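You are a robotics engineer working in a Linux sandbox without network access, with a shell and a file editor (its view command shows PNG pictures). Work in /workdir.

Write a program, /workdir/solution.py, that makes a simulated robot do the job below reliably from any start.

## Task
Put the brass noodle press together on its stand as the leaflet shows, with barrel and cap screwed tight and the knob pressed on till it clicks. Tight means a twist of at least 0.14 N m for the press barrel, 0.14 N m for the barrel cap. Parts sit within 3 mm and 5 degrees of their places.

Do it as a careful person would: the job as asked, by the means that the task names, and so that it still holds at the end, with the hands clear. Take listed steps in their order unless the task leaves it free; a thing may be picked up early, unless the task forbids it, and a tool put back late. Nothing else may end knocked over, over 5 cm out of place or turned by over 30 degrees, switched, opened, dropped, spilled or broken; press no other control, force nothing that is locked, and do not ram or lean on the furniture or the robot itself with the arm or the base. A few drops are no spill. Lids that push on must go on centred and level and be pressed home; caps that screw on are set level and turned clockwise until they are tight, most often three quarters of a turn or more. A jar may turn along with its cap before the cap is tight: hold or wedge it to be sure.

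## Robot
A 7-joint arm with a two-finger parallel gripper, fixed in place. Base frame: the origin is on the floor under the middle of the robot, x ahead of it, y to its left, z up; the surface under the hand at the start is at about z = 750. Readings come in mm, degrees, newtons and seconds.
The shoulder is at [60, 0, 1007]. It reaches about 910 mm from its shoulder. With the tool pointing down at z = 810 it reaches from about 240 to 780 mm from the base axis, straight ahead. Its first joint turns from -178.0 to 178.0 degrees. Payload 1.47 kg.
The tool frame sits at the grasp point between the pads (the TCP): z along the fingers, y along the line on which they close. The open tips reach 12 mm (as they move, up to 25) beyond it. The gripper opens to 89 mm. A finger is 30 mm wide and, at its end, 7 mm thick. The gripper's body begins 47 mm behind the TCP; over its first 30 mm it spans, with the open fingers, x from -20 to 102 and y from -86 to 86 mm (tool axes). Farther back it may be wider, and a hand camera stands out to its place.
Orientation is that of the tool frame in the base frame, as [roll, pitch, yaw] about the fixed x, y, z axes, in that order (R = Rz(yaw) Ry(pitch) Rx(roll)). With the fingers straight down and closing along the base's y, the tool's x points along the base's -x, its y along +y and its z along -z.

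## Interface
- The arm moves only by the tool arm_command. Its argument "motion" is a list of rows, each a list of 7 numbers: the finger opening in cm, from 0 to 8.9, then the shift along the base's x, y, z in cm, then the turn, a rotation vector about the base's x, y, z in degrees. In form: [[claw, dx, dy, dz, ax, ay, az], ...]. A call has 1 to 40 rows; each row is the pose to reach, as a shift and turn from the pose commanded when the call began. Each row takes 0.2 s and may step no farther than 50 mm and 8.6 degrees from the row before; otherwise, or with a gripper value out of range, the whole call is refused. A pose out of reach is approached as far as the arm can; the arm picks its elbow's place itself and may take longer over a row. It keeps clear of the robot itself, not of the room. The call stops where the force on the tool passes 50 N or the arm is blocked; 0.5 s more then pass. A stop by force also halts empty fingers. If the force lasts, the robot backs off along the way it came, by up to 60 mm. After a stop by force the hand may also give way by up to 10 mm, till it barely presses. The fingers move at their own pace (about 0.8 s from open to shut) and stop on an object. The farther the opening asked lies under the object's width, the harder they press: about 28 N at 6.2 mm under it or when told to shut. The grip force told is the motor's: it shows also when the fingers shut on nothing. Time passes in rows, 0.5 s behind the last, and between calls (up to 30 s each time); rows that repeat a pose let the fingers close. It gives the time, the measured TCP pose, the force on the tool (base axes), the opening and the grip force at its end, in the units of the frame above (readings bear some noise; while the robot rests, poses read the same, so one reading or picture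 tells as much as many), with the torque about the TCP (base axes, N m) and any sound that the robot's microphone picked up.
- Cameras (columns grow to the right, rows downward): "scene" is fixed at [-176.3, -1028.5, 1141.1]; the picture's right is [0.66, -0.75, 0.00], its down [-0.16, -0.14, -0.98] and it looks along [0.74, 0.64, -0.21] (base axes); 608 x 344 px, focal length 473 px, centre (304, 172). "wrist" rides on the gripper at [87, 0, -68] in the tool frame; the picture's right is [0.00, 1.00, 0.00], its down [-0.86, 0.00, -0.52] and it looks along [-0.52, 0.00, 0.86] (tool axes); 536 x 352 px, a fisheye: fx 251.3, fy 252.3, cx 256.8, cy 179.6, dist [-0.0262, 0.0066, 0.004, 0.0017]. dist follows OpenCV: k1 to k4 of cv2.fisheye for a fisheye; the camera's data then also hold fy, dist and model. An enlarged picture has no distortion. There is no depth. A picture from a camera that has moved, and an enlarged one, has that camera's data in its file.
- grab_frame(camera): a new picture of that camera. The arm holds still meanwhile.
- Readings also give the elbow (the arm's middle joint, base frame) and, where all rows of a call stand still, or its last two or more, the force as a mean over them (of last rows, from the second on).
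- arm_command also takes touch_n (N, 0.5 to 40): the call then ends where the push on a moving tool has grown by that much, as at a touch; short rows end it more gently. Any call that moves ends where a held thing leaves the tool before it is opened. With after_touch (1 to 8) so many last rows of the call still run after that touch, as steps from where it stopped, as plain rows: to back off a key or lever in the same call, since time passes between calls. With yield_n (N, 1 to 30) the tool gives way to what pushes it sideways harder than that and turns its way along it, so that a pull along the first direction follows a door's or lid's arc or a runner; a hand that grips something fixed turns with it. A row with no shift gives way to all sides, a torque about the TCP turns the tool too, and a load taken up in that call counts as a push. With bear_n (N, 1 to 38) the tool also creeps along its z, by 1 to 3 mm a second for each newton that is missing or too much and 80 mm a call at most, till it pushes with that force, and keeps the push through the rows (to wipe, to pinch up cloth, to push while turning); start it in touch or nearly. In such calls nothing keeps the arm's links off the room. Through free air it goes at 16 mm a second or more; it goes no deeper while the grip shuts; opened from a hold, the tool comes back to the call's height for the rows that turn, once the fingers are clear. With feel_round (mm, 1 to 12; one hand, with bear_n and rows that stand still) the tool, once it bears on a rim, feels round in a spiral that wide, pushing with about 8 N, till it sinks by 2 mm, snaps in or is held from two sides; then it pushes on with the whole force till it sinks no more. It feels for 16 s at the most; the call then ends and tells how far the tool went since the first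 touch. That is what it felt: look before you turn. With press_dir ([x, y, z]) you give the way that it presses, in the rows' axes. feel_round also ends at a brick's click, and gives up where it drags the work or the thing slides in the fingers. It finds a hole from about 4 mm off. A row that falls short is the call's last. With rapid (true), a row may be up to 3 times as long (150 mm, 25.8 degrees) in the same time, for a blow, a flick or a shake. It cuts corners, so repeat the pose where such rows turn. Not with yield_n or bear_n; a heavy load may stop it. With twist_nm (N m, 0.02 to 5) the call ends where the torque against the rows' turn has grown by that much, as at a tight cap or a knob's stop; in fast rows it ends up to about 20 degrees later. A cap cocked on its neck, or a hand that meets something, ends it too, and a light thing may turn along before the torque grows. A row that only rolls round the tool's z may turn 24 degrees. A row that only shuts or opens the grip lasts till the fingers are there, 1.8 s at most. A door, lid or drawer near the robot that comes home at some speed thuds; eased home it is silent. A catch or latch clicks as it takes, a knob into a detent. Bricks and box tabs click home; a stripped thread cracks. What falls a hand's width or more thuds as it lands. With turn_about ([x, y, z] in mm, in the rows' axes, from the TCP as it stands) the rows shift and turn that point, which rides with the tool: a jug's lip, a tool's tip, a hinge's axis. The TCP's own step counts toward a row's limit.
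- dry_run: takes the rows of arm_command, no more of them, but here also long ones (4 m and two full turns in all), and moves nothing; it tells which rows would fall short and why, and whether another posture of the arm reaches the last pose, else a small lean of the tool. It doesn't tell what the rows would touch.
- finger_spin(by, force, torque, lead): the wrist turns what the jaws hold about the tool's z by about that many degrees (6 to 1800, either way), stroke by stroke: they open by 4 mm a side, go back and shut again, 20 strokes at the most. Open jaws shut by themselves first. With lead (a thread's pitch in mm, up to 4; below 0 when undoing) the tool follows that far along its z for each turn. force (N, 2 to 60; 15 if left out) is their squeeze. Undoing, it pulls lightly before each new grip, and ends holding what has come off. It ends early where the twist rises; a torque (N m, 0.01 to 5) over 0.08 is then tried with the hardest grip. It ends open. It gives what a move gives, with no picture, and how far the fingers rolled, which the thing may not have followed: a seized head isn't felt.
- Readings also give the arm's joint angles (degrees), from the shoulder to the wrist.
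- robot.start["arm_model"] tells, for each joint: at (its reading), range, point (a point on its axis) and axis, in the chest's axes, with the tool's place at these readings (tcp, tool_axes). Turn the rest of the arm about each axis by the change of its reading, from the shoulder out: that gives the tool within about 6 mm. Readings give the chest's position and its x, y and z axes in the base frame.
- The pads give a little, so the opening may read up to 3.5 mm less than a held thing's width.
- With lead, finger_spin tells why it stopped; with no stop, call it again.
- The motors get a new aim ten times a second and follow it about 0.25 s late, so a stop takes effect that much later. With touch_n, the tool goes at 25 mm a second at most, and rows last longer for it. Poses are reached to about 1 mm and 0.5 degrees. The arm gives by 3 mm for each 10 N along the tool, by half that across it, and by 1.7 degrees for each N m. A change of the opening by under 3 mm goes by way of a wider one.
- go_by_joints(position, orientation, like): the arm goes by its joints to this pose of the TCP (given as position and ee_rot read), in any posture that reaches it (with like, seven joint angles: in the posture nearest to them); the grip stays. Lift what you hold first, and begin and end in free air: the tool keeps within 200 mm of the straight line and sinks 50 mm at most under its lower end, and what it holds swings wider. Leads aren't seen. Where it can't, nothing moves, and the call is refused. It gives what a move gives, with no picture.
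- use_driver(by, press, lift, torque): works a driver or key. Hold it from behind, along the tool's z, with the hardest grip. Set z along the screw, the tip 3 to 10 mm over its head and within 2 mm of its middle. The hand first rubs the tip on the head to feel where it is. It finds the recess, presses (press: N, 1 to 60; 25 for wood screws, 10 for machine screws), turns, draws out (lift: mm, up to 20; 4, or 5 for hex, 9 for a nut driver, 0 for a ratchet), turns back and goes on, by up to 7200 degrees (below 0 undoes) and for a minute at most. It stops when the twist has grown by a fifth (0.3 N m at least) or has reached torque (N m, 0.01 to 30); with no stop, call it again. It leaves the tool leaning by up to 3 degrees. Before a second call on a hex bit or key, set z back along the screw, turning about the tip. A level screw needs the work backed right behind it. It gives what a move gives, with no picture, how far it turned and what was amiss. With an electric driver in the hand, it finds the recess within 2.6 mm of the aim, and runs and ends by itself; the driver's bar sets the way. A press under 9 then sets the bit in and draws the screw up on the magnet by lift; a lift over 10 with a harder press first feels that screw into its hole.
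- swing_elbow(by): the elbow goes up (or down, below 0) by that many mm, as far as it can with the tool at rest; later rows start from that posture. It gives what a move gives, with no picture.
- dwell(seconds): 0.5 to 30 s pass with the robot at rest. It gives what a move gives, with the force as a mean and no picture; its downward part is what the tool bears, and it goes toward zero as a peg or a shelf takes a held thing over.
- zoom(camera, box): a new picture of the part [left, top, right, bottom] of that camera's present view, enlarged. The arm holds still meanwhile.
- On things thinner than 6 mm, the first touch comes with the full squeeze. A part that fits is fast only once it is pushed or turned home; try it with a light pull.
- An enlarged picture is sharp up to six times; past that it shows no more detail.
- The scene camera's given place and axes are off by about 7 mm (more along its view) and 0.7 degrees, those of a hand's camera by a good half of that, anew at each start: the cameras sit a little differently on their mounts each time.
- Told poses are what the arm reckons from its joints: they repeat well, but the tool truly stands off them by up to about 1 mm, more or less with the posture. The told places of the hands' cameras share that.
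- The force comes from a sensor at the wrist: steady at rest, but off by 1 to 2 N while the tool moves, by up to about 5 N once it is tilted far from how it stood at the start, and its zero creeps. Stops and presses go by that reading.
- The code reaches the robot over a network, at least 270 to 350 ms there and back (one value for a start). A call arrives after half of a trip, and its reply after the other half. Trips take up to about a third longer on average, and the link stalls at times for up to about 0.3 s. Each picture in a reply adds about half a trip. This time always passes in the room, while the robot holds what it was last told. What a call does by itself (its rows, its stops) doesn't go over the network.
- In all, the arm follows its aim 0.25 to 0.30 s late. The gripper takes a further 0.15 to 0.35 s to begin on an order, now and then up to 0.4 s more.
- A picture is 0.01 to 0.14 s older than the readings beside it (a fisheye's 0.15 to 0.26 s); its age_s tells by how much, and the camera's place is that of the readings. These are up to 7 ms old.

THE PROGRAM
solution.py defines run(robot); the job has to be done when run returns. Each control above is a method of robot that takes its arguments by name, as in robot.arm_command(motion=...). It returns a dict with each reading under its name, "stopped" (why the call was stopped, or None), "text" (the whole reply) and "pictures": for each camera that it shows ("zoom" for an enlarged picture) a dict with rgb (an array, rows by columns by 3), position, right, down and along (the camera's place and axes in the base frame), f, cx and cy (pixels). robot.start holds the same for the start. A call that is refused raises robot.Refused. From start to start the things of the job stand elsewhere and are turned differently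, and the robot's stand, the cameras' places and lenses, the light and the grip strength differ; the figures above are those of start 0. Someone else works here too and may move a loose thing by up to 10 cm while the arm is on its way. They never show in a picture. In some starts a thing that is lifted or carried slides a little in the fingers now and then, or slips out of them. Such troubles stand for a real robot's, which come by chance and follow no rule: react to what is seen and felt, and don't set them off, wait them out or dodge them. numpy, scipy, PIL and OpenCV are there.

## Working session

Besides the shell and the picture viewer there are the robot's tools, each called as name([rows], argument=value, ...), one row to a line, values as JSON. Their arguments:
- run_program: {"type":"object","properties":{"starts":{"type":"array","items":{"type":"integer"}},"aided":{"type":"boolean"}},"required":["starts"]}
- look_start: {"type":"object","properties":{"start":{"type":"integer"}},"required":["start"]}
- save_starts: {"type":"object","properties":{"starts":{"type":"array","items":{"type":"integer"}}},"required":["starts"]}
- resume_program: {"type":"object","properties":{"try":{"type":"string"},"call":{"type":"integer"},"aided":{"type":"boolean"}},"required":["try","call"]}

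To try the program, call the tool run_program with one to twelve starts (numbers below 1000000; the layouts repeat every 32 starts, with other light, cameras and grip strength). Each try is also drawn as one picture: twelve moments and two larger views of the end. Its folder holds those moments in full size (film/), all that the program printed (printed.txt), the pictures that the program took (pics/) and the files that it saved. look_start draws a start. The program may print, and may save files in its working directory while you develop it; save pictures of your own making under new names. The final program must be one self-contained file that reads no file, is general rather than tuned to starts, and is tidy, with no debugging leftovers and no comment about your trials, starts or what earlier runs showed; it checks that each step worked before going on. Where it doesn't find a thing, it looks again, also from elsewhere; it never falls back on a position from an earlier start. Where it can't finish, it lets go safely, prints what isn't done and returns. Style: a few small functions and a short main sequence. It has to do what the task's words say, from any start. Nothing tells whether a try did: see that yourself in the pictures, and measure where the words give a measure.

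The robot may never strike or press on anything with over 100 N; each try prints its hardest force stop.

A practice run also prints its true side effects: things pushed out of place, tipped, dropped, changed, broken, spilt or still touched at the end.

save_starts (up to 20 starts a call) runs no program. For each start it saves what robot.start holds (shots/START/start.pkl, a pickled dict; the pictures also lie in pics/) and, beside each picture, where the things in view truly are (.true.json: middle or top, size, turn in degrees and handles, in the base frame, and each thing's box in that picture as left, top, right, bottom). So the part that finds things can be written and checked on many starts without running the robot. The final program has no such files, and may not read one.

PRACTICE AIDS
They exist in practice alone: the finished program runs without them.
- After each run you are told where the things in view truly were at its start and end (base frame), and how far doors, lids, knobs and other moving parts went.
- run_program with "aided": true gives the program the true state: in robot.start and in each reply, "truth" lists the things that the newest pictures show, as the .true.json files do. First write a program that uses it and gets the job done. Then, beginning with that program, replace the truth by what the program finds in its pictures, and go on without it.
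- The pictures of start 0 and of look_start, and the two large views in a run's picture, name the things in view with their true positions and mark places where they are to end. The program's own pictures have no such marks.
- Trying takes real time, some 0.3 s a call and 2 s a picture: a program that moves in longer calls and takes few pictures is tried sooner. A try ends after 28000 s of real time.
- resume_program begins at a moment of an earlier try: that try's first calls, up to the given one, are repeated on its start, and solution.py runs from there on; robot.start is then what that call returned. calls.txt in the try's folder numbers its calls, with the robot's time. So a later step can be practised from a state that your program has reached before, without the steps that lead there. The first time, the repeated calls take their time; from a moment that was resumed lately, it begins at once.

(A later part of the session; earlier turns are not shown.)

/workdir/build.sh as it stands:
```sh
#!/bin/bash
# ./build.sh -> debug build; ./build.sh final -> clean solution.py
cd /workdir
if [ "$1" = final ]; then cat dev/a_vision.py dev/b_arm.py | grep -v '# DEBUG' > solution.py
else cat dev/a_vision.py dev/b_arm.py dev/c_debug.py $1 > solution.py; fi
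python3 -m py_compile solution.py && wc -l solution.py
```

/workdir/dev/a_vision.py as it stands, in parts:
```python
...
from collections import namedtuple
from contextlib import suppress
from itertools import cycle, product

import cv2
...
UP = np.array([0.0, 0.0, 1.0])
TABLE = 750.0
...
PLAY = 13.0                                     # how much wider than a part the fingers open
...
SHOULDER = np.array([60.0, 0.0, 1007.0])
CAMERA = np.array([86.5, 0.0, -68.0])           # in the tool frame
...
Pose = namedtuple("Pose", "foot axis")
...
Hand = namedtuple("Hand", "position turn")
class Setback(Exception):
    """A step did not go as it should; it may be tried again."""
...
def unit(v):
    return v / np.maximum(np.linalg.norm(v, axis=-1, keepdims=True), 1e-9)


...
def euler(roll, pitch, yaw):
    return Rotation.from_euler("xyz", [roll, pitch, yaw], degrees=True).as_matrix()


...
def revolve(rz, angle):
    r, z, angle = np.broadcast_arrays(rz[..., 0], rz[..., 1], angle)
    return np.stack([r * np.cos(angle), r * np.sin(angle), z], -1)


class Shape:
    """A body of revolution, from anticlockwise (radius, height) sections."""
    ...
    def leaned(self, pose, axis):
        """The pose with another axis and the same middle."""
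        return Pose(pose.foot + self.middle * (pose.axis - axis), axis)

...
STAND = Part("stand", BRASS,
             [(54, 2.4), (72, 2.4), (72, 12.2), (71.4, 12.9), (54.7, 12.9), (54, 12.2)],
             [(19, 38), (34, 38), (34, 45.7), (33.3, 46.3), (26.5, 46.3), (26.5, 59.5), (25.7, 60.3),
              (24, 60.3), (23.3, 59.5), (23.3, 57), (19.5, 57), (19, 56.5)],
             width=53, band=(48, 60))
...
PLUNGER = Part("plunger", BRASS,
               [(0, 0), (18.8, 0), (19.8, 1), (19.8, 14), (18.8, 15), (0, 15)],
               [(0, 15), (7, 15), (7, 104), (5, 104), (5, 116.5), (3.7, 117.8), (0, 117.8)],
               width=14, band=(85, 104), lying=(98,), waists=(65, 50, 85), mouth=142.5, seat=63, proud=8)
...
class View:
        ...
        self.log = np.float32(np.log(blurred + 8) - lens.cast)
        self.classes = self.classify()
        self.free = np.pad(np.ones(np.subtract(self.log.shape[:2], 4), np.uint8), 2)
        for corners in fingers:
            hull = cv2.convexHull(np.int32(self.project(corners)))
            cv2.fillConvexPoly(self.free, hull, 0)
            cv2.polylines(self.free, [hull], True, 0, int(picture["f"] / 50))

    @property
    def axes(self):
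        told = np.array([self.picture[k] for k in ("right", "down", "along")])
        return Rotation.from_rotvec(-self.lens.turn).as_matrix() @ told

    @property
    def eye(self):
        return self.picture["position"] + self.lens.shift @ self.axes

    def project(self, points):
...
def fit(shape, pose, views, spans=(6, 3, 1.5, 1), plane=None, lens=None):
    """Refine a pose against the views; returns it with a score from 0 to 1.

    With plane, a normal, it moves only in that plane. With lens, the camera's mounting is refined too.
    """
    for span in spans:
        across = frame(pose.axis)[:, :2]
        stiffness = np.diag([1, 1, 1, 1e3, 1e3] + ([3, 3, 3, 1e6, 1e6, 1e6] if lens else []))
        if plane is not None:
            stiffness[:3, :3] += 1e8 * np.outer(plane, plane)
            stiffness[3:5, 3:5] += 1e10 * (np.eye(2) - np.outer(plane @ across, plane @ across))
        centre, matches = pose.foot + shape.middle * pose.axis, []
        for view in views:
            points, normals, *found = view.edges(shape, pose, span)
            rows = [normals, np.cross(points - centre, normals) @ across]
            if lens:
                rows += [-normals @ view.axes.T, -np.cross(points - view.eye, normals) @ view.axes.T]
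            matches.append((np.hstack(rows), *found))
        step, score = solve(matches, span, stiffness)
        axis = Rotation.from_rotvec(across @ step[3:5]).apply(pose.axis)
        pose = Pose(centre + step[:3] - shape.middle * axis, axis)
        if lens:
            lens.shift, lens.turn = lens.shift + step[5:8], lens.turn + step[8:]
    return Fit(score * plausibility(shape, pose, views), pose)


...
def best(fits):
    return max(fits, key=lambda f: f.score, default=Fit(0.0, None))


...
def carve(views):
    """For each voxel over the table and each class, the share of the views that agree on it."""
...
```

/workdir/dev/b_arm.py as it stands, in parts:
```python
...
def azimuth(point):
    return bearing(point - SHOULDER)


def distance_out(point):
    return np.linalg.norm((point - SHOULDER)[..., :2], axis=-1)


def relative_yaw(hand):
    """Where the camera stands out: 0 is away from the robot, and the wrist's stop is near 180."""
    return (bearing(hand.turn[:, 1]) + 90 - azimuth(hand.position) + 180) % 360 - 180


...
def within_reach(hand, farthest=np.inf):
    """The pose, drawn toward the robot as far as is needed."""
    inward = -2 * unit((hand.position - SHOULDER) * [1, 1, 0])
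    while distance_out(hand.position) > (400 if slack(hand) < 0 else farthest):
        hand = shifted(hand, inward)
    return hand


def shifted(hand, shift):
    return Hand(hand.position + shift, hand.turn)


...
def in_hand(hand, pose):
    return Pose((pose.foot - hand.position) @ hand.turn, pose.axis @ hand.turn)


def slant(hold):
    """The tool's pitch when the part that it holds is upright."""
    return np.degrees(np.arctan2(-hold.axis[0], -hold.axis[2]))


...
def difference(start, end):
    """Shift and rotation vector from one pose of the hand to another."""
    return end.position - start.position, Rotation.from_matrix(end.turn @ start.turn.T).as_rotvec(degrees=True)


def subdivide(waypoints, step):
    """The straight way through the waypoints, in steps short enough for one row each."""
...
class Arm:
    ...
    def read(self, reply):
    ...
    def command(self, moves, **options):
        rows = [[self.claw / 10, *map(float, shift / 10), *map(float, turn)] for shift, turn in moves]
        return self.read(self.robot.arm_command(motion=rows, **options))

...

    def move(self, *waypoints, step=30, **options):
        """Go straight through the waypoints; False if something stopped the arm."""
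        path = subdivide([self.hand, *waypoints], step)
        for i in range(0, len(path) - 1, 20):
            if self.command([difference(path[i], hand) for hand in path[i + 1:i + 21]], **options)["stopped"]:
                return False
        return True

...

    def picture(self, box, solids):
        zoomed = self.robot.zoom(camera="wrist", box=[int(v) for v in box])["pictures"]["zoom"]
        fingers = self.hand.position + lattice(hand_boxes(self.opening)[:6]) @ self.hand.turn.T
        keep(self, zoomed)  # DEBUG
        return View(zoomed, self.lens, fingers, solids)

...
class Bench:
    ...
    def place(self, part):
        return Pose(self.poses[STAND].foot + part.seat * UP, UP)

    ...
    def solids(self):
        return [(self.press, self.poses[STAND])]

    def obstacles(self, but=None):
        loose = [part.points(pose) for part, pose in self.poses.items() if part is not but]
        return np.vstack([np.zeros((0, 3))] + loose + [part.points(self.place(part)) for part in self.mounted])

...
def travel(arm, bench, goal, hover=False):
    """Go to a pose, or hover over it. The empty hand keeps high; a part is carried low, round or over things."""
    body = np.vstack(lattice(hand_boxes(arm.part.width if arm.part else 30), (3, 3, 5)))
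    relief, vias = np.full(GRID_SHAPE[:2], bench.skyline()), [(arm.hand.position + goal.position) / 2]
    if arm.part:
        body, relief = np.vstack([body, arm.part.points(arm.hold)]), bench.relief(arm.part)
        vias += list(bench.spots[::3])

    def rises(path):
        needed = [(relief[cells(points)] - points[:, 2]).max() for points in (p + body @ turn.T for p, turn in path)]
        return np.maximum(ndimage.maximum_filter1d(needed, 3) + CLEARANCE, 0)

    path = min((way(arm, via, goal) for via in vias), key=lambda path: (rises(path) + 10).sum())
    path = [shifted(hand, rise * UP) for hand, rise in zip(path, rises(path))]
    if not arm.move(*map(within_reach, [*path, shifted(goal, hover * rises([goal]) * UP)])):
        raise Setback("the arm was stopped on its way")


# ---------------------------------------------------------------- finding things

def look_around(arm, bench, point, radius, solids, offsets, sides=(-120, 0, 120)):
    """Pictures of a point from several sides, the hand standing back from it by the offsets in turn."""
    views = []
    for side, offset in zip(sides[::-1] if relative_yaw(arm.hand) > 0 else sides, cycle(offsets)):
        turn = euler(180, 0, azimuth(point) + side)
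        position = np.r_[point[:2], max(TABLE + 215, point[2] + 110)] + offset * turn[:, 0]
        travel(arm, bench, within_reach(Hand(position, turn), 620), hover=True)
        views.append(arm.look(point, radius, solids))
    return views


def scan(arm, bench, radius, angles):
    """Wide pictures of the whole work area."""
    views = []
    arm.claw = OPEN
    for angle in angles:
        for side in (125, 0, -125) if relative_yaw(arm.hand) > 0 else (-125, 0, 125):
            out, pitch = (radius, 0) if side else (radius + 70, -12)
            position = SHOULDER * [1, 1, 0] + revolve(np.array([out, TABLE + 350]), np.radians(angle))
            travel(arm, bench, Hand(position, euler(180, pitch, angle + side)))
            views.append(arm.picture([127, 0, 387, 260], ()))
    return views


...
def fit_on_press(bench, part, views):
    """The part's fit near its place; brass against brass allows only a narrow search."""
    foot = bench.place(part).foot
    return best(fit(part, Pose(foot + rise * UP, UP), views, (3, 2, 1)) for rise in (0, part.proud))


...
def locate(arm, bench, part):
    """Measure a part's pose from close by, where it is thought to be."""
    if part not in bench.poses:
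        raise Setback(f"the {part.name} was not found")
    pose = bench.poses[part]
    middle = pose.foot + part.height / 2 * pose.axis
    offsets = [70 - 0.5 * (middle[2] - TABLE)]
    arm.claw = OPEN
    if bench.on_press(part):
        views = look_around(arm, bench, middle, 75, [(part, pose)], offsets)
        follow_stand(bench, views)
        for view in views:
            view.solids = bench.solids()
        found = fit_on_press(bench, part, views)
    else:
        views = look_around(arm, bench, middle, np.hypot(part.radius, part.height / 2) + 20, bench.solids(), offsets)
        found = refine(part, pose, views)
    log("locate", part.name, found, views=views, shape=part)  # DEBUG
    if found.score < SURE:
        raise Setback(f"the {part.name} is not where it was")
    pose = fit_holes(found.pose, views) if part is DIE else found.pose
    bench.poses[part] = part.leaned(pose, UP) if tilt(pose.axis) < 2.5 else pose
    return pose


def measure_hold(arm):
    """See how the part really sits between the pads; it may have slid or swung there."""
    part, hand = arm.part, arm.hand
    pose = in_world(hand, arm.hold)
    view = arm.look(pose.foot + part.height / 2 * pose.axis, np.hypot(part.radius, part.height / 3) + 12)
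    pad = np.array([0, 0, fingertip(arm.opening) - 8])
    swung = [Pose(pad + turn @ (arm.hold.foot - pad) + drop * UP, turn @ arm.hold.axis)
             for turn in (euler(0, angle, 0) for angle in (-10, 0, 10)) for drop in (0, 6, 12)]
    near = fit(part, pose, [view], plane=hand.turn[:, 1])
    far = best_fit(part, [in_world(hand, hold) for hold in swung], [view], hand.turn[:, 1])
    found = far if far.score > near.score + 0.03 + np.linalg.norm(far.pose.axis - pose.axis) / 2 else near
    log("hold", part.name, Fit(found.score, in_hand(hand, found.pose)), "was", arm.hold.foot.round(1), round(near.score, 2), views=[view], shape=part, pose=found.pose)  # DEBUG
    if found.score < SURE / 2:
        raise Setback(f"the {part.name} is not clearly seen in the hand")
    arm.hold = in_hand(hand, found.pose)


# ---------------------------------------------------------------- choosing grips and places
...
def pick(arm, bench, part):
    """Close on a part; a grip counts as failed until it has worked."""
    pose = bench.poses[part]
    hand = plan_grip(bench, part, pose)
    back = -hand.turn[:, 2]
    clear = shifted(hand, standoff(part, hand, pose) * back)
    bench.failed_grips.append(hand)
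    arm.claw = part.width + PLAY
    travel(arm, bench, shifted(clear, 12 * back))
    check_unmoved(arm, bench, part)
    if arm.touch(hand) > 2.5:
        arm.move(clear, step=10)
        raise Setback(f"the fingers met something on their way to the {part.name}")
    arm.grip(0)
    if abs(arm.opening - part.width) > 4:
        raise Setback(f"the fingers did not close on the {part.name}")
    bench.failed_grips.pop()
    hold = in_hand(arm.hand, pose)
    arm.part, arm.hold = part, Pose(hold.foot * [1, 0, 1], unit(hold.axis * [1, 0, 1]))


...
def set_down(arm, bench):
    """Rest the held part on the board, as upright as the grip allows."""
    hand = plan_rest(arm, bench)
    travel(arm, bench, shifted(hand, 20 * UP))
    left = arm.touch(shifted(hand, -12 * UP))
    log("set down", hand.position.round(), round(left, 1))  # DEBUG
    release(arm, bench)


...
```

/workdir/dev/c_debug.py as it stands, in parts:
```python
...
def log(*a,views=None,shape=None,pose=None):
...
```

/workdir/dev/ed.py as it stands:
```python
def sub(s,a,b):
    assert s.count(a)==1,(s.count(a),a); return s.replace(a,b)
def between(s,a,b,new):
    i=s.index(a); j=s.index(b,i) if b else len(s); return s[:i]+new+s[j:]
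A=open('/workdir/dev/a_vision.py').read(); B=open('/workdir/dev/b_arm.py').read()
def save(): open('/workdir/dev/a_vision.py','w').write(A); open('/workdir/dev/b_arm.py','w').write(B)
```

```bash
cd /workdir && cat > /tmp/e1.py <<'E'
exec(open('/workdir/dev/ed.py').read())
A=sub(A,"from contextlib import suppress\n","from contextlib import suppress\nfrom copy import copy\n")
A=sub(A,'''    @property
    def axes(self):''','''    def behind(self, solids):
        view = copy(self)
        view.solids = solids
        return view

    @property
    def axes(self):''')
B=between(B,"    def move(self, *waypoints","    def picture(",'''    def follow(self, waypoints, step, **options):
        """Go straight through the waypoints as far as the arm can; returns the distance left."""
        path = subdivide([self.hand, *waypoints], step)
        for i in range(0, len(path) - 1, 20):
            stretch = path[i + 1:i + 21]
            reply = self.command([difference(path[i], hand) for hand in stretch], **options)
            if reply["stopped"] or np.linalg.norm(stretch[-1].position - self.hand.position) > 10:
                break
        return np.linalg.norm(waypoints[-1].position - self.hand.position)

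    def touch(self, hand, force=4):
        """Go slowly toward a pose until something is touched; returns the distance left."""
        return self.follow([hand], 4, touch_n=force)

    def move(self, *waypoints, step=30):
        """Go through free air. If the shoulder meets its stop, drawing the hand in frees it."""
        left = self.follow(waypoints, step)
        if left > 3: log("   short by", round(left, 1), self.reply["joint angles"], self.reply["text"][:200].split("time_s")[0])  # DEBUG
        if left > 10:
            if abs(self.reply["joint angles"][0]) > 170:
                self.touch(within_reach(self.hand, distance_out(self.hand.position) - 60))
            raise Setback("the arm did not get through")

''')
B=sub(B,'''    if not arm.move(*map(within_reach, [*path, shifted(goal, hover * rises([goal]) * UP)])):
        raise Setback("the arm was stopped on its way")
''','''    arm.move(*map(within_reach, [*path, shifted(goal, hover * rises([goal]) * UP)]))


def overhead(radius, angle, side, pitch=0):
    """A pose high over the table, at this distance and bearing from the shoulder."""
    position = SHOULDER * [1, 1, 0] + revolve(np.array([radius, TABLE + 350]), np.radians(angle))
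    return Hand(position, euler(180, pitch, angle + side))


def square_up(arm, bench, toward):
    """Set the elbow upright on the way to a pose; left alone it wanders until the shoulder meets its stop."""
    angle, side = float(azimuth(toward.position)), float(np.clip(relative_yaw(toward), -150, 150))
    travel(arm, bench, overhead(475, angle, side))
    with suppress(arm.robot.Refused):
        arm.read(arm.robot.go_by_joints(position=arm.reply["position"], orientation=arm.reply["ee_rot"],
                                        like=[angle, 0, 0, 90, 0, 85, -side]))
''')
B=sub(B,'''            out, pitch = (radius, 0) if side else (radius + 70, -12)
            position = SHOULDER * [1, 1, 0] + revolve(np.array([out, TABLE + 350]), np.radians(angle))
            travel(arm, bench, Hand(position, euler(180, pitch, angle + side)))
            views.append(arm.picture([127, 0, 387, 260], ()))
    return views
''','''            travel(arm, bench, overhead(radius, angle, side) if side else overhead(radius + 70, angle, 0, -12))
            views.append(arm.picture([127, 0, 387, 260], ()))
    square_up(arm, bench, arm.hand)
    return views
''')
B=sub(B,'''    arm.claw = part.width + PLAY
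    travel(arm, bench, shifted(clear, 12 * back))
''','''    arm.claw = part.width + PLAY
    square_up(arm, bench, hand)
    travel(arm, bench, shifted(clear, 12 * back))
''')
B=sub(B,'''    for view in views:
        view.solids = bench.solids()
    volume = carve(views)
''','''    views = [view.behind(bench.solids() + bench.bore()) for view in views]
    volume = carve(views)
''')
B=sub(B,'''    foot = bench.place(part).foot
    return best(fit(part, Pose(foot + rise''','''    foot, views = bench.place(part).foot, [view.behind(bench.solids()) for view in views]
    return best(fit(part, Pose(foot + rise''')
B=sub(B,'''        for view in views:
            view.solids = bench.solids()
        found = fit_on_press''','''        found = fit_on_press''')
B=sub(B,'''    def obstacles(self, but=None):''','''    def bore(self):
        """The hollow of the press, in which no loose part lies."""
        top = min(self.press.height, PLUNGER.mouth) - 5
        return [(Shape([(0, 0), (24, 0), (24, top), (0, top)]), self.poses[STAND])]

    def obstacles(self, but=None):''')
B=sub(B,'''    arm.hold = in_hand(hand, found.pose)

''','''    arm.hold = reconcile(part, in_hand(hand, found.pose), arm.hold)
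    log("   taken", arm.hold.foot.round(1), round(slant(arm.hold), 1))  # DEBUG

''')
B=sub(B,'''def measure_hold(arm):''','''def reconcile(part, seen, expected):
    """One picture tells distance and lean only roughly; within its error, keep to the hold expected."""
    if np.linalg.norm(seen.axis - expected.axis) < np.radians(2.5):
        seen = part.leaned(seen, expected.axis)
    ray = unit(seen.foot - CAMERA)
    return Pose(seen.foot + np.clip((expected.foot[0] - seen.foot[0]) / ray[0], -3, 3) * ray, seen.axis)


def measure_hold(arm):''')
B=sub(B,'''    left = arm.touch(shifted(hand, -12 * UP))
    log("set down", hand.position.round(), round(left, 1))  # DEBUG
''','''    arm.touch(shifted(hand, -12 * UP))
    log("set down", hand.position.round(), round(arm.hand.position[2] - hand.position[2], 1))  # DEBUG
''')
save()
E
python3 /tmp/e1.py && ./build.sh && grep -B3 -A6 "snap" runs/011_start9/trace.txt | cut -c1-170; for s in 10 2 7; do echo == $s; grep -B4 -A1 "left the" runs/011_start$s/trace.txt | cut -c1-200; done
```

```text
1180 solution.py
549.2 [549.7, -212.3, 862.1] [-179.8, 0.1, 42.4] F [0.1, -0.1, -1.0] M [0.01, 0.02, 0.0] o 41.6 28.1 J [-21, 19, -3, 110, 1, 51, -67] []
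551.9 [580.2, -358.3, 978.0] [-179.9, -0.1, 29.0] F [-0.3, -0.2, -0.6] M [0.03, -0.05, 0.0] o 41.6 28.0 J [-30, 34, -7, 69, 4, 78, -66] []
555.0 [621.2, -336.8, 975.7] [-179.9, -1.6, 29.0] F [-0.3, -0.1, -0.4] M [0.0, -0.04, -0.01] o 41.6 27.5 J [-28, 39, -6, 61, 5, 80, -63] []
557.7 [621.0, -337.0, 953.3] [179.8, -1.1, 29.0] F [-0.6, -0.3, -1.3] M [-0.07, -0.01, -0.01] o 41.6 27.5 J [-28, 39, -6, 65, 5, 76, -62] ['heard: snap', "stopped in row 
559.5 [621.2, -337.0, 953.7] [-179.9, -1.4, 29.0] F [-0.3, 0.3, -0.5] M [-0.06, -0.05, 0.0] o 54.0 0.0 J [-28, 39, -6, 64, 5, 76, -63] []
561.2 [620.0, -337.5, 984.1] [-179.9, -1.4, 29.0] F [-0.1, 0.1, -0.5] M [-0.02, -0.01, 0.0] o 54.0 0.0 J [-28, 39, -6, 59, 5, 82, -62] []
564.5 [582.1, -334.5, 1043.9] [179.8, 0.1, 88.9] F [-0.1, 0.0, -0.8] M [-0.02, -0.01, -0.01] o 88.7 0.2 J [-35, 31, 3, 62, -2, 87, -121] []
569.0 [589.4, -318.6, 1044.3] [-179.8, 0.1, -31.2] F [-0.4, 0.1, -0.6] M [-0.02, -0.05, 0.0] o 88.7 0.1 J [-22, 32, -14, 62, 8, 88, -4] []
573.6 [600.0, -303.7, 1044.4] [179.9, 0.0, -151.0] F [-0.4, 0.2, -0.8] M [-0.02, -0.06, -0.01] o 88.7 0.1 J [-10, 35, -32, 60, 18, 89, 113] []
579.4 [615.6, -328.7, 986.1] [179.8, 0.1, -15.9] F [0.1, 0.1, -0.9] M [-0.02, 0.02, 0.0] o 0.0 22.8 J [-25, 38, -9, 61, 5, 82, -17] []
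== 10
387.5 [552.2, 11.9, 965.3] [179.9, -0.1, 118.3] F [0.3, 0.2, -0.9] M [-0.05, 0.03, 0.01] o 88.4 0.1 J [23, 5, -22, 112, 2, 64, -118] []
391.9 [567.6, -23.3, 920.3] [-179.7, -0.2, 59.8] F [0.4, 0.4, -0.8] M [-0.08, 0.06, 0.02] o 27.2 0.1 J [27, 12, -32, 112, 8, 58, -68] []
396.1 [568.2, -24.4, 868.8] [179.9, 0.3, 59.9] F [0.4, 0.4, -0.7] M [-0.07, 0.05, 0.02] o 27.2 0.1 J [26, 16, -30, 116, 10, 50, -70] []
397.9 [568.1, -24.3, 868.8] [179.8, 0.3, 59.9] F [0.0, 0.5, -0.6] M [-0.08, 0.04, 0.02] o 14.0 28.0 J [26, 16, -30, 116, 10, 50, -70] []
402.7 [545.0, -315.7, 1015.1] [-179.8, -0.3, 30.9] F [0.5, 0.5, -0.8] M [-0.07, 0.06, 0.01] o 0.0 21.3 J [0, 26, -44, 82, 18, 79, -75] ['heard: thud', 'stopped in row 19: the held thing left the tool;
404.4 [545.0, -315.4, 1015.1] [-179.8, -0.3, 30.9] F [0.4, 0.4, -0.9] M [-0.07, 0.06, 0.01] o 12.8 0.0 J [0, 26, -44, 82, 18, 79, -75] []
--
600.9 [384.5, 161.1, 967.8] [179.9, 0.2, 138.1] F [0.7, 0.6, -0.5] M [-0.06, 0.06, 0.03] o 88.8 0.2 J [154, 31, -135, 137, 23, 68, -132] []
606.9 [416.5, 120.7, 818.6] [165.9, -3.5, 75.3] F [0.0, -0.1, -0.8] M [0.01, -0.03, 0.01] o 70.0 0.2 J [131, 24, -101, 156, 46, 22, -86] []
610.2 [426.9, 121.0, 781.0] [165.9, -3.5, 75.3] F [0.3, 0.2, -0.5] M [-0.03, 0.0, 0.01] o 70.0 0.0 J [104, 17, -74, 155, 45, 11, -86] []
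612.7 [426.4, 120.6, 780.9] [165.9, -3.4, 75.5] F [0.2, -0.1, -0.6] M [0.02, 0.0, 0.02] o 56.8 27.6 J [104, 17, -74, 155, 45, 11, -86] []
615.0 [474.7, 71.2, 804.4] [-179.5, 0.1, 68.4] F [0.1, -1.3, 0.0] M [0.13, 0.03, 0.02] o 0.0 21.5 J [80, 23, -70, 136, 34, 41, -84] ['stopped in row 7: the held thing left the tool; the commanded pose
616.8 [473.5, 73.7, 803.7] [-179.5, 0.1, 68.7] F [0.3, 0.2, -0.5] M [-0.03, 0.04, 0.01] o 12.8 0.0 J [81, 23, -70, 137, 34, 41, -83] []
--
995.7 [532.5, 27.0, 967.5] [-180.0, 0.0, 117.4] F [0.3, 0.3, -1.2] M [-0.04, 0.05, 0.01] o 88.8 0.1 J [28, 1, -24, 116, 0, 63, -114] []
1001.0 [560.9, -24.6, 837.2] [-179.9, 0.0, 59.9] F [0.7, 0.3, -0.9] M [-0.05, 0.1, 0.01] o 54.8 0.1 J [26, 18, -30, 119, 13, 46, -72] []
1004.6 [560.3, -23.5, 794.5] [-179.9, -0.1, 59.9] F [0.5, 0.1, -0.9] M [-0.02, 0.07, 0.02] o 54.8 0.0 J [24, 23, -27, 121, 17, 40, -74] []
1007.0 [560.2, -23.6, 794.5] [-179.9, -0.1, 59.9] F [0.3, 0.3, -0.9] M [-0.04, 0.04, 0.02] o 41.6 27.2 J [24, 23, -28, 121, 17, 40, -74] []
1011.1 [526.9, -204.6, 926.5] [179.5, -0.2, 40.0] F [0.0, 0.0, 0.3] M [0.0, 0.01, 0.03] o 0.0 21.5 J [15, 12, -42, 112, 10, 58, -70] ['stopped in row 17: the held thing left the tool; the commanded po
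1013.0 [526.7, -204.4, 925.5] [179.6, -0.2, 40.0] F [0.5, 0.3, -1.0] M [-0.04, 0.07, 0.01] o 12.8 0.1 J [15, 12, -42, 112, 10, 58, -71] []
== 2
239.2 [626.0, 251.7, 963.9] [-180.0, -0.3, 140.7] F [-0.1, 0.2, 0.5] M [-0.03, -0.01, 0.01] o 88.9 0.0 J [2, 34, 31, 76, -17, 76, -107] []
245.2 [697.9, 241.9, 898.4] [177.5, -5.0, 75.3] F [0.0, 0.4, 0.4] M [-0.05, 0.0, 0.0] o 60.8 0.1 J [8, 44, 20, 68, -12, 65, -49] []
249.7 [701.4, 246.9, 835.2] [177.4, -5.4, 75.4] F [-0.4, 0.4, 0.4] M [-0.05, -0.05, 0.0] o 60.8 0.1 J [8, 49, 19, 71, -13, 57, -48] []
252.1 [701.2, 246.7, 834.9] [177.4, -5.4, 75.4] F [-0.1, 0.5, 0.3] M [-0.06, -0.02, 0.0] o 46.8 27.5 J [8, 49, 19, 71, -13, 57, -48] []
254.9 [652.5, 186.2, 879.0] [179.8, -0.1, 80.0] F [1.0, -0.4, 0.8] M [0.01, 0.13, 0.01] o 0.0 22.3 J [2, 35, 20, 85, -13, 62, -55] ['stopped in row 8: the held thing left the tool; the commanded pose 
256.8 [651.5, 188.6, 878.3] [179.9, -0.1, 80.2] F [0.4, 0.5, 0.2] M [-0.07, 0.05, 0.01] o 12.9 0.0 J [3, 35, 20, 85, -13, 62, -55] []
--
367.6 [625.9, 249.0, 964.8] [179.7, 0.2, 140.8] F [-0.2, 0.1, 0.0] M [-0.01, -0.01, 0.01] o 88.9 0.0 J [8, 31, 22, 77, -11, 74, -110] []
373.1 [708.2, 242.1, 896.3] [-177.1, -5.2, 104.2] F [-0.1, -0.3, -0.7] M [0.05, 0.0, -0.01] o 60.8 0.2 J [13, 59, 14, 40, -7, 84, -82] []
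377.6 [705.3, 247.2, 835.2] [-177.0, -5.2, 104.7] F [0.3, 0.2, 0.1] M [-0.01, 0.05, 0.03] o 60.8 0.2 J [12, 59, 14, 50, -7, 74, -82] []
380.0 [705.5, 247.3, 835.4] [-177.1, -5.2, 104.7] F [0.2, 0.4, 2.8] M [-0.04, 0.04, 0.01] o 48.0 28.2 J [12, 59, 14, 50, -7, 74, -82] []
383.0 [693.1, 228.1, 953.3] [179.8, 0.2, 103.9] F [0.0, -1.7, 1.4] M [0.19, -0.02, 0.01] o 0.0 22.2 J [13, 46, 13, 53, -10, 82, -80] ['stopped in row 8: the held thing left the tool; the commanded pos
384.6 [692.0, 231.4, 951.4] [179.9, 0.1, 104.1] F [0.1, -0.1, -0.1] M [0.02, 0.03, 0.01] o 12.9 0.1 J [13, 46, 14, 53, -10, 82, -80] []
== 7
90.1 [432.9, -69.1, 965.4] [-179.9, -0.4, 101.9] F [0.1, -0.2, 0.0] M [0.03, 0.0, -0.01] o 88.9 0.1 J [17, -19, -25, 134, -8, 63, -105] []
94.3 [445.9, -127.3, 815.0] [-179.8, 0.0, 119.5] F [-0.3, 0.2, -0.1] M [-0.03, -0.04, -0.01] o 58.0 0.0 J [17, 4, -35, 141, 4, 36, -140] []
97.0 [445.3, -126.4, 789.6] [-179.8, 0.0, 120.0] F [0.0, 0.2, -0.1] M [-0.03, 0.0, -0.01] o 58.0 0.1 J [16, 8, -33, 142, 9, 31, -144] []
98.8 [445.0, -126.7, 790.0] [179.9, 0.0, 120.1] F [0.0, 0.2, -0.1] M [0.0, -0.01, -0.01] o 44.5 28.2 J [16, 8, -33, 142, 9, 31, -145] []
103.4 [469.6, -350.3, 846.8] [179.8, 0.4, 41.2] F [-0.4, 0.3, -0.8] M [-0.05, -0.02, -0.01] o 14.8 2.5 J [-2, 28, -43, 110, 23, 52, -97] ['stopped in row 19: the held thing left the tool; the commande
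105.0 [471.1, -348.9, 846.9] [179.8, 0.2, 41.4] F [-0.2, 0.2, -0.2] M [-0.03, -0.02, -0.01] o 28.1 0.0 J [-2, 28, -43, 110, 23, 52, -98] []
```

run_program(starts=[3,6,8,15,0,1,11,13])

```text
start 3: the program ran to its end; ended at 1774 s after 699 calls; force stops 0; side effects: none; picture: runs/012_start3/film.png
truly, at the start (base frame, mm): press stand middle [662.0, -394.0, 780.0], turned -121.0 degrees; noodle die middle [603.0, -140.0, 769.0], turned -90.0 degrees; plunger middle [563.0, 82.0, 817.0], turned -6.0 degrees; press barrel middle [578.0, -227.0, 802.0], turned 178.0 degrees; barrel cap middle [645.0, -39.0, 769.0], turned -66.0 degrees; wooden knob middle [571.0, -47.0, 775.0], turned -171.0 degrees; press board middle [658.0, -40.0, 758.0], turned -90.0 degrees; teaspoon middle [795.0, -20.0, 757.0], turned -84.0 degrees
truly, at the end (base frame, mm): press stand middle [622.0, -335.0, 780.0], turned -117.0 degrees; plunger middle [622.0, -335.0, 872.0], turned -51.0 degrees; press barrel middle [622.0, -335.0, 845.0], turned 176.0 degrees; barrel cap middle [622.0, -335.0, 892.0], turned 97.0 degrees; wooden knob middle [622.0, -335.0, 935.0], turned 156.0 degrees; tumbler middle [830.0, -155.0, 796.0], turned -90.0 degrees; bread crumb middle [898.0, -303.0, 752.0], turned 60.0 degrees; bread crumb middle [910.0, -300.0, 752.0], turned -90.0 degrees; bread crumb middle [914.0, -313.0, 752.0], turned -40.0 degrees; press board middle [658.0, -40.0, 758.0], turned -90.0 degrees; bread crumb middle [917.0, -289.0, 752.0], turned 10.0 degrees; leaflet middle [923.0, -570.0, 883.0], turned -91.0 degrees; teaspoon middle [795.0, -20.0, 757.0], turned -84.0 degrees; mug middle [965.0, -175.0, 797.0], turned 110.0 degrees
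Setback: the plunger slipped out of the fingers.
Setback: the arm did not get through.
Setback: the arm did not get through.
Setback: the arm did not get through.
Setback: the arm did not get through.
Setback: the arm did not get through.
Setback: the arm did not get through.
Setback: the arm did not get through.
Setback: the arm did not get through.
Setback: the arm did not get through.
Setback: the arm did not get through.
Not done: fitting the knob.

start 6: the program ran to its end; ended at 1623 s after 605 calls; force stops 0; side effects: none; picture: runs/012_start6/film.png
truly, at the start (base frame, mm): press stand middle [525.0, -442.0, 780.0], turned -4.0 degrees; noodle die middle [453.0, -190.0, 769.0], turned -90.0 degrees; plunger middle [539.0, 66.0, 817.0], turned 18.0 degrees; press barrel middle [595.0, -305.0, 797.0], turned -15.0 degrees; barrel cap middle [496.0, -81.0, 769.0], turned -134.0 degrees; wooden knob middle [401.0, 15.0, 775.0], turned -166.0 degrees
truly, at the end (base frame, mm): press stand middle [525.0, -442.0, 780.0], turned -6.0 degrees; plunger middle [526.0, -442.0, 872.0], turned -40.0 degrees; press barrel middle [525.0, -442.0, 845.0], turned -14.0 degrees; barrel cap middle [525.0, -442.0, 892.0], turned -164.0 degrees; wooden knob middle [526.0, -442.0, 935.0], turned -164.0 degrees; leaflet middle [772.0, -602.0, 883.0], turned -90.0 degrees; bread crumb middle [748.0, -353.0, 752.0], turned 60.0 degrees; bread crumb middle [764.0, -363.0, 752.0], turned -40.0 degrees; bread crumb middle [760.0, -350.0, 752.0], turned -90.0 degrees; tumbler middle [680.0, -205.0, 796.0], turned -90.0 degrees; bread crumb middle [767.0, -339.0, 752.0], turned 10.0 degrees; mug middle [815.0, -225.0, 797.0], turned 110.0 degrees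; press board middle [508.0, -90.0, 758.0], turned -90.0 degrees; teaspoon middle [645.0, -70.0, 757.0], turned -84.0 degrees
Setback: the arm did not get through.
Setback: the arm did not get through.
Setback: the arm did not get through.
Setback: the arm did not get through.
Setback: the arm did not get through.
Setback: the arm did not get through.
Setback: the arm did not get through.
Setback: the arm did not get through.
Setback: the arm did not get through.
Setback: the arm did not get through.
Not done: fitting the knob.

start 8: the program ran to its end; ended at 1714 s after 649 calls; force stops 0; side effects: none; picture: runs/012_start8/film.png
truly, at the start (base frame, mm): press stand middle [591.0, -323.0, 780.0], turned -14.0 degrees; noodle die middle [503.0, -90.0, 769.0], turned -90.0 degrees; plunger middle [529.0, 239.0, 809.0], turned -145.0 degrees; press barrel middle [423.0, 24.0, 802.0], turned -56.0 degrees; barrel cap middle [624.0, 21.0, 769.0], turned -87.0 degrees; wooden knob middle [523.0, 110.0, 775.0], turned -105.0 degrees; press board middle [558.0, 10.0, 758.0], turned -90.0 degrees; teaspoon middle [695.0, 30.0, 757.0], turned -84.0 degrees; tumbler middle [730.0, -105.0, 796.0], turned -90.0 degrees
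truly, at the end (base frame, mm): press stand middle [591.0, -323.0, 780.0], turned -14.0 degrees; plunger middle [591.0, -322.0, 872.0], turned 154.0 degrees; press barrel middle [591.0, -323.0, 845.0], turned -86.0 degrees; barrel cap middle [591.0, -323.0, 892.0], turned 37.0 degrees; wooden knob middle [591.0, -322.0, 935.0], turned -150.0 degrees; bread crumb middle [798.0, -253.0, 752.0], turned 60.0 degrees; bread crumb middle [810.0, -250.0, 752.0], turned -90.0 degrees; bread crumb middle [814.0, -263.0, 752.0], turned -40.0 degrees; tumbler middle [730.0, -105.0, 796.0], turned -90.0 degrees; bread crumb middle [817.0, -239.0, 752.0], turned 10.0 degrees; leaflet middle [843.0, -512.0, 883.0], turned -88.0 degrees; mug middle [865.0, -125.0, 797.0], turned 110.0 degrees; press board middle [558.0, 10.0, 758.0], turned -90.0 degrees; teaspoon middle [695.0, 30.0, 757.0], turned -84.0 degrees
Setback: the plunger is not where it was.
Setback: the arm did not get through.
Setback: the arm did not get through.
Setback: the arm did not get through.
Setback: the arm did not get through.
Setback: the arm did not get through.
Setback: the arm did not get through.
Setback: the arm did not get through.
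Setback: the arm did not get through.
Setback: the arm did not get through.
Setback: the arm did not get through.
Not done: fitting the knob.

start 15: the program ran to its end; ended at 1577 s after 606 calls; force stops 0; side effects: none; picture: runs/012_start15/film.png
truly, at the start (base frame, mm): press stand middle [517.0, -333.0, 780.0], turned 71.0 degrees; noodle die middle [444.0, -140.0, 769.0], turned -88.0 degrees; plunger middle [558.0, 111.0, 817.0], turned -144.0 degrees; press barrel middle [529.0, -170.0, 805.0], turned -153.0 degrees; barrel cap middle [404.0, 6.0, 769.0], turned 160.0 degrees; wooden knob middle [517.0, 37.0, 775.0], turned 91.0 degrees; press board middle [496.0, -39.0, 758.0], turned -88.0 degrees; tumbler middle [680.0, -155.0, 796.0], turned -90.0 degrees
truly, at the end (base frame, mm): press stand middle [517.0, -333.0, 780.0], turned 71.0 degrees; plunger middle [518.0, -332.0, 872.0], turned 165.0 degrees; press barrel middle [517.0, -333.0, 845.0], turned -174.0 degrees; barrel cap middle [517.0, -333.0, 892.0], turned 126.0 degrees; wooden knob middle [518.0, -332.0, 935.0], turned 55.0 degrees; tumbler middle [680.0, -155.0, 796.0], turned -90.0 degrees; bread crumb middle [748.0, -303.0, 752.0], turned 60.0 degrees; bread crumb middle [760.0, -300.0, 752.0], turned -90.0 degrees; bread crumb middle [764.0, -313.0, 752.0], turned -40.0 degrees; bread crumb middle [767.0, -289.0, 752.0], turned 10.0 degrees; press board middle [496.0, -39.0, 758.0], turned -88.0 degrees; leaflet middle [787.0, -563.0, 883.0], turned -87.0 degrees; mug middle [815.0, -175.0, 797.0], turned 110.0 degrees; teaspoon middle [645.0, -20.0, 757.0], turned -84.0 degrees
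Setback: the arm did not get through.
Setback: the arm did not get through.
Setback: the arm did not get through.
Setback: the arm did not get through.
Setback: the arm did not get through.
Setback: the arm did not get through.
Setback: the arm did not get through.
Setback: the arm did not get through.
Setback: the arm did not get through.
Setback: the arm did not get through.
Not done: fitting the knob.

start 0: the program ran to its end; ended at 1593 s after 604 calls; force stops 0; side effects: none; picture: runs/012_start0/film.png
truly, at the start (base frame, mm): press stand middle [574.0, -382.0, 780.0], turned 170.0 degrees; noodle die middle [486.0, -195.0, 769.0], turned -92.0 degrees; plunger middle [622.0, 100.0, 809.0], turned -87.0 degrees; press barrel middle [453.0, -122.0, 805.0], turned -172.0 degrees; barrel cap middle [416.0, -305.0, 761.0], turned 32.0 degrees; wooden knob middle [535.0, -60.0, 775.0], turned -109.0 degrees; press board middle [544.0, -97.0, 758.0], turned -92.0 degrees; teaspoon middle [695.0, -70.0, 757.0], turned -84.0 degrees; tumbler middle [730.0, -205.0, 796.0], turned -90.0 degrees
truly, at the end (base frame, mm): press stand middle [574.0, -382.0, 780.0], turned 170.0 degrees; plunger middle [574.0, -382.0, 872.0], turned -138.0 degrees; press barrel middle [574.0, -382.0, 845.0], turned 166.0 degrees; barrel cap middle [574.0, -382.0, 892.0], turned 41.0 degrees; wooden knob middle [574.0, -382.0, 935.0], turned -145.0 degrees; tumbler middle [730.0, -205.0, 796.0], turned -90.0 degrees; bread crumb middle [798.0, -353.0, 752.0], turned 60.0 degrees; bread crumb middle [810.0, -350.0, 752.0], turned -90.0 degrees; bread crumb middle [814.0, -363.0, 752.0], turned -40.0 degrees; bread crumb middle [817.0, -339.0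, 752.0], turned 10.0 degrees; leaflet middle [828.0, -607.0, 883.0], turned -94.0 degrees; press board middle [544.0, -97.0, 758.0], turned -92.0 degrees; mug middle [865.0, -225.0, 797.0], turned 110.0 degrees; teaspoon middle [695.0, -70.0, 757.0], turned -84.0 degrees
Setback: the arm did not get through.
Setback: the arm did not get through.
Setback: the arm did not get through.
Setback: the arm did not get through.
Setback: the arm did not get through.
Setback: the arm did not get through.
Setback: the arm did not get through.
Setback: the arm did not get through.
Setback: the arm did not get through.
Setback: the arm did not get through.
Not done: fitting the knob.

start 1: the program ran to its end; ended at 1686 s after 631 calls; force stops 0; side effects: none; picture: runs/012_start1/film.png
truly, at the start (base frame, mm): press stand middle [573.0, -392.0, 780.0], turned 23.0 degrees; noodle die middle [487.0, -139.0, 769.0], turned -89.0 degrees; plunger middle [552.0, 214.0, 763.0], turned 36.0 degrees; press barrel middle [572.0, -167.0, 805.0], turned 123.0 degrees; barrel cap middle [466.0, -60.0, 769.0], turned 46.0 degrees; wooden knob middle [556.0, -40.0, 775.0], turned -53.0 degrees; press board middle [540.0, -38.0, 758.0], turned -89.0 degrees
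truly, at the end (base frame, mm): press stand middle [572.0, -391.0, 780.0], turned 22.0 degrees; plunger middle [573.0, -391.0, 872.0], turned 58.0 degrees; press barrel middle [572.0, -391.0, 845.0], turned 69.0 degrees; barrel cap middle [572.0, -391.0, 892.0], turned 24.0 degrees; wooden knob middle [573.0, -391.0, 935.0], turned -90.0 degrees; leaflet middle [809.0, -552.0, 883.0], turned -92.0 degrees; bread crumb middle [798.0, -303.0, 752.0], turned 60.0 degrees; bread crumb middle [814.0, -313.0, 752.0], turned -40.0 degrees; bread crumb middle [810.0, -300.0, 752.0], turned -90.0 degrees; tumbler middle [730.0, -155.0, 796.0], turned -90.0 degrees; bread crumb middle [817.0, -289.0, 752.0], turned 10.0 degrees; mug middle [865.0, -175.0, 797.0], turned 110.0 degrees; press board middle [540.0, -38.0, 758.0], turned -89.0 degrees; teaspoon middle [695.0, -20.0, 757.0], turned -84.0 degrees
Setback: the arm did not get through.
Setback: the arm did not get through.
Setback: the arm did not get through.
Setback: the arm did not get through.
Setback: the arm did not get through.
Setback: the arm did not get through.
Setback: the arm did not get through.
Setback: the arm did not get through.
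Setback: the arm did not get through.
Setback: the arm did not get through.
Not done: fitting the knob.

start 11: the program ran to its end; ended at 1630 s after 625 calls; force stops 0; side effects: none; picture: runs/012_start11/film.png
truly, at the start (base frame, mm): press stand middle [515.0, -437.0, 780.0], turned 106.0 degrees; noodle die middle [503.0, -190.0, 769.0], turned -90.0 degrees; plunger middle [584.0, -135.0, 817.0], turned 16.0 degrees; press barrel middle [674.0, -366.0, 797.0], turned 60.0 degrees; barrel cap middle [432.0, -51.0, 767.0], turned -142.0 degrees; wooden knob middle [422.0, -195.0, 767.0], turned -49.0 degrees
truly, at the end (base frame, mm): press stand middle [515.0, -438.0, 780.0], turned 105.0 degrees; plunger middle [516.0, -438.0, 872.0], turned -28.0 degrees; press barrel middle [515.0, -438.0, 845.0], turned 104.0 degrees; barrel cap middle [515.0, -438.0, 892.0], turned 176.0 degrees; wooden knob middle [516.0, -438.0, 935.0], turned -63.0 degrees; tumbler middle [730.0, -205.0, 796.0], turned -90.0 degrees; bread crumb middle [798.0, -353.0, 752.0], turned 60.0 degrees; bread crumb middle [810.0, -350.0, 752.0], turned -90.0 degrees; bread crumb middle [814.0, -363.0, 752.0], turned -40.0 degrees; leaflet middle [857.0, -607.0, 883.0], turned -89.0 degrees; press board middle [558.0, -90.0, 758.0], turned -90.0 degrees
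Setback: the arm did not get through.
Setback: the arm did not get through.
Setback: the arm did not get through.
Setback: the arm did not get through.
Setback: the arm did not get through.
Setback: the arm did not get through.
Setback: the arm did not get through.
Setback: the arm did not get through.
Setback: the arm did not get through.
Setback: the arm did not get through.
Not done: fitting the knob.

start 13: the program ran to its end; ended at 1812 s after 675 calls; force stops 0; side effects: none; picture: runs/012_start13/film.png
truly, at the start (base frame, mm): press stand middle [520.0, -313.0, 780.0], turned 37.0 degrees; noodle die middle [499.0, -92.0, 769.0], turned -88.0 degrees; plunger middle [638.0, -237.0, 763.0], turned 35.0 degrees; press barrel middle [732.0, -223.0, 797.0], turned -37.0 degrees; barrel cap middle [488.0, -10.0, 769.0], turned -82.0 degrees; wooden knob middle [560.0, 237.0, 767.0], turned -145.0 degrees
truly, at the end (base frame, mm): press stand middle [520.0, -313.0, 780.0], turned 37.0 degrees; plunger middle [521.0, -313.0, 872.0], turned 65.0 degrees; press barrel middle [520.0, -313.0, 845.0], turned 152.0 degrees; barrel cap middle [520.0, -313.0, 892.0], turned -119.0 degrees; wooden knob middle [521.0, -313.0, 935.0], turned -72.0 degrees; tumbler middle [730.0, -105.0, 796.0], turned -90.0 degrees; bread crumb middle [798.0, -253.0, 752.0], turned 60.0 degrees; bread crumb middle [810.0, -250.0, 752.0], turned -90.0 degrees; bread crumb middle [814.0, -263.0, 752.0], turned -40.0 degrees; leaflet middle [832.0, -502.0, 883.0], turned -85.0 degrees; press board middle [551.0, 10.0, 758.0], turned -88.0 degrees; teaspoon middle [695.0, 30.0, 757.0], turned -84.0 degrees; mug middle [865.0, -125.0, 797.0], turned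 110.0 degrees
Setback: the knob is not where it was.
Setback: the arm did not get through.
Setback: the arm did not get through.
Setback: the arm did not get through.
Setback: the arm did not get through.
Setback: the arm did not get through.
Setback: the arm did not get through.
Setback: the arm did not get through.
Setback: the arm did not get through.
Setback: the arm did not get through.
Not done: fitting the knob.
```

```bash
cd /workdir; grep -h "short by" runs/012_start*/log.txt | awk '{print int($4)}' | sort -n | uniq -c; for s in 3 6 8 15 0 1 11 13; do echo "== $s"; grep -m3 "short by" runs/012_start$s/log.txt | cut -c1-150; done;  T=$(grep -m1 "did not get" runs/012_start15/log.txt | cut -d' ' -f1); awk -v t=$T '$1>t-25 && $1<t+5' runs/012_start15/trace.txt | cut -c1-200; awk '$1>578 && $1<606' runs/011_start9/trace.txt | cut -c1-160
```

```text
      4 13
      8 14
     11 15
     35 16
     12 17
      9 18
== 3
848    short by 17.0 [-27.6, 39.9, -5.5, 58.3, 3.4, 82.1, -61.3] 
946    short by 16.9 [-35.4, 40.3, 8.4, 57.9, -5.2, 82.2, -57.8] 
1047    short by 16.4 [-37.5, 39.6, 11.9, 59.4, -7.6, 81.5, -56.5] 
== 6
642    short by 16.6 [-61.8, 39.8, 31.3, 63.1, -19.6, 82.0, -50.2] 
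746    short by 17.0 [-59.5, 38.5, 26.6, 64.1, -16.3, 80.9, -52.0] 
860    short by 15.6 [-40.4, 36.3, -5.0, 63.9, 3.2, 79.9, -61.9] 
== 8
767    short by 16.4 [-28.7, 31.0, -3.7, 72.5, 1.9, 76.7, -60.8] 
876    short by 15.6 [-17.6, 31.6, -19.6, 73.1, 10.3, 76.7, -65.5] 
976    short by 16.1 [-31.7, 31.0, 0.7, 72.3, -0.4, 76.7, -59.7] 
== 15
623    short by 14.8 [-24.8, 18.2, -13.4, 91.7, 4.7, 70.3, -63.1] 
725    short by 15.0 [-31.0, 18.2, -5.8, 91.3, 1.7, 70.5, -61.0] 
838    short by 13.5 [-12.5, 20.2, -28.5, 90.7, 10.1, 71.7, -66.5] 
== 0
627    short by 18.2 [-31.0, 36.1, -9.0, 65.1, 5.4, 79.1, -62.9] 
730    short by 16.4 [-36.9, 36.0, 0.5, 64.6, -0.4, 79.5, -59.7] 
843    short by 15.6 [-26.1, 36.3, -16.8, 65.2, 9.8, 79.5, -64.7] 
== 1
714    short by 17.7 [-26.4, 37.5, -17.8, 64.0, 11.2, 79.8, -65.4] 
817    short by 17.0 [-33.6, 36.3, -5.7, 64.4, 3.3, 79.1, -61.5] 
930    short by 18.1 [-24.1, 37.9, -21.6, 64.2, 13.3, 80.0, -66.4] 
== 11
670    short by 16.6 [-43.4, 33.2, -0.6, 68.9, 0.3, 78.0, -60.0] 
772    short by 16.4 [-48.0, 33.6, 6.4, 68.6, -3.8, 78.3, -58.0] 
884    short by 16.6 [-37.6, 33.2, -9.5, 69.4, 5.3, 77.7, -62.7] 
== 13
942    short by 13.6 [-10.1, 18.0, -28.2, 93.7, 8.8, 70.6, -65.5] 
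1056    short by 13.5 [0.0, 20.0, -40.5, 94.0, 13.6, 70.9, -69.1] 
1157    short by 14.4 [-20.3, 16.7, -16.0, 94.0, 4.6, 69.9, -63.3] 
599.8 [514.4, -354.5, 1042.0] [180.0, -0.1, 83.7] F [-0.5, 0.1, 0.1] M [-0.02, -0.07, 0.01] o 88.8 0.1 J [-30, 20, -11, 79, 4, 81, -124] []
604.5 [500.3, -320.3, 1043.7] [-179.9, -0.1, -35.6] F [-0.6, 0.0, -0.2] M [0.0, -0.07, 0.01] o 88.8 0.0 J [-16, 14, -23, 88, 6, 79, -4] []
609.0 [537.1, -324.9, 1043.5] [179.7, 0.1, -156.5] F [-0.5, 0.3, 0.0] M [-0.05, -0.06, 0.01] o 88.8 0.1 J [-7, 24, -36, 77, 14, 83, 114] []
614.7 [522.6, -330.2, 986.9] [-180.0, 0.1, -28.4] F [-0.6, -0.6, 0.1] M [0.09, -0.09, -0.01] o 0.0 22.2 J [-19, 20, -20, 90, 7, 72, -12] []
617.1 [517.8, -332.7, 984.6] [-179.8, 0.3, 24.0] F [-0.6, 0.2, 0.2] M [-0.05, -0.08, 0.0] o 0.0 23.3 J [-25, 19, -14, 90, 4, 72, -63] []
618.4 [517.5, -332.6, 978.1] [179.9, -0.3, 24.0] F [-0.7, 0.1, 0.3] M [-0.01, -0.1, 0.01] o 0.0 22.9 J [-25, 18, -14, 92, 5, 70, -63] []
622.2 [518.0, -333.1, 976.9] [179.4, -0.5, 24.0] F [-5.4, 3.9, 20.9] M [0.05, 0.22, 0.01] o 0.0 22.0 J [-25, 18, -14, 93, 5, 69, -63] []
623.3 [517.6, -332.7, 982.1] [179.9, -0.4, 24.0] F [-0.3, -0.3, -0.1] M [0.05, -0.04, 0.0] o 0.0 22.9 J [-25, 18, -13, 92, 5, 70, -63] []
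624.9 [517.6, -332.7, 981.9] [179.9, -0.3, 24.0] F [-0.5, 0.0, 0.4] M [-0.02, -0.07, 0.0] o 12.9 0.0 J [-25, 18, -13, 92, 5, 70, -63] []
626.6 [517.3, -332.6, 992.3] [179.9, -0.4, 24.0] F [-0.8, -0.1, 0.1] M [0.02, -0.12, 0.01] o 12.9 0.1 J [-25, 18, -14, 90, 5, 72, -63] []
579.4 [615.6, -328.7, 986.1] [179.8, 0.1, -15.9] F [0.1, 0.1, -0.9] M [-0.02, 0.02, 0.0] o 0.0 22.8 J [-25, 38, -9, 61, 5, 82, -17] []
581.6 [620.6, -337.1, 984.4] [-180.0, -0.1, 29.1] F [0.1, 0.1, -0.5] M [-0.01, 0.02, 0.0] o 0.0 22.4 J [-30, 40, -2, 57, 1, 83, -61] []
582.9 [619.5, -336.7, 977.5] [-180.0, -0.1, 29.0] F [-0.2, 0.1, -0.3] M [-0.01, -0.02, 0.0] o 0.0 22.9 J [-30, 39, -2, 60, 1, 81, -61] []
586.8 [619.9, -337.8, 976.2] [179.1, -0.4, 29.0] F [-4.5, 2.0, 20.0] M [0.01, 0.2, 0.0] o 0.0 22.2 J [-30, 39, -2, 61, 1, 79, -61] []
587.9 [619.3, -336.8, 978.2] [180.0, -0.1, 29.0] F [-0.5, 0.2, -0.6] M [-0.04, -0.07, 0.0] o 0.0 22.2 J [-30, 39, -2, 59, 1, 81, -61] []
589.7 [619.8, -336.6, 984.5] [-179.8, 0.0, 29.0] F [-0.1, 0.2, -0.5] M [-0.02, -0.01, 0.0] o 54.4 0.1 J [-30, 40, -2, 57, 1, 83, -61] []
592.3 [620.3, -337.2, 951.1] [179.6, 0.1, 29.0] F [-0.3, 0.0, -0.5] M [0.0, -0.04, 0.0] o 54.4 0.0 J [-30, 39, -2, 64, 1, 76, -60] []
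594.2 [620.4, -337.2, 951.5] [179.6, 0.1, 29.0] F [-0.3, 0.0, -0.4] M [0.0, -0.03, 0.0] o 54.4 0.0 J [-30, 39, -2, 64, 1, 76, -60] []
596.6 [620.4, -337.2, 951.6] [179.6, 0.1, 29.0] F [-0.2, 0.2, -0.3] M [-0.02, -0.01, 0.0] o 41.6 27.8 J [-30, 39, -2, 64, 1, 76, -60] []
598.1 [620.5, -337.1, 954.8] [179.6, 0.1, 29.0] F [-0.1, 0.3, -3.4] M [-0.05, -0.02, 0.0] o 41.6 27.9 J [-30, 39, -2, 64, 1, 77, -60] []
600.0 [620.5, -337.1, 955.1] [179.6, 0.1, 29.0] F [-0.3, 0.2, -3.3] M [-0.03, -0.03, -0.01] o 41.6 28.2 J [-30, 39, -2, 64, 1, 77, -60] []
602.0 [620.3, -337.2, 951.5] [179.6, 0.1, 29.0] F [-0.9, 0.7, 2.4] M [-0.01, 0.02, 0.0] o 41.6 27.5 J [-30, 39, -2, 64, 1, 76, -60] []
603.6 [620.7, -336.9, 949.5] [179.6, 0.1, 29.0] F [-0.1, 0.3, -0.5] M [-0.04, 0.0, 0.0] o 54.0 0.0 J [-30, 39, -2, 65, 1, 76, -60] []
```

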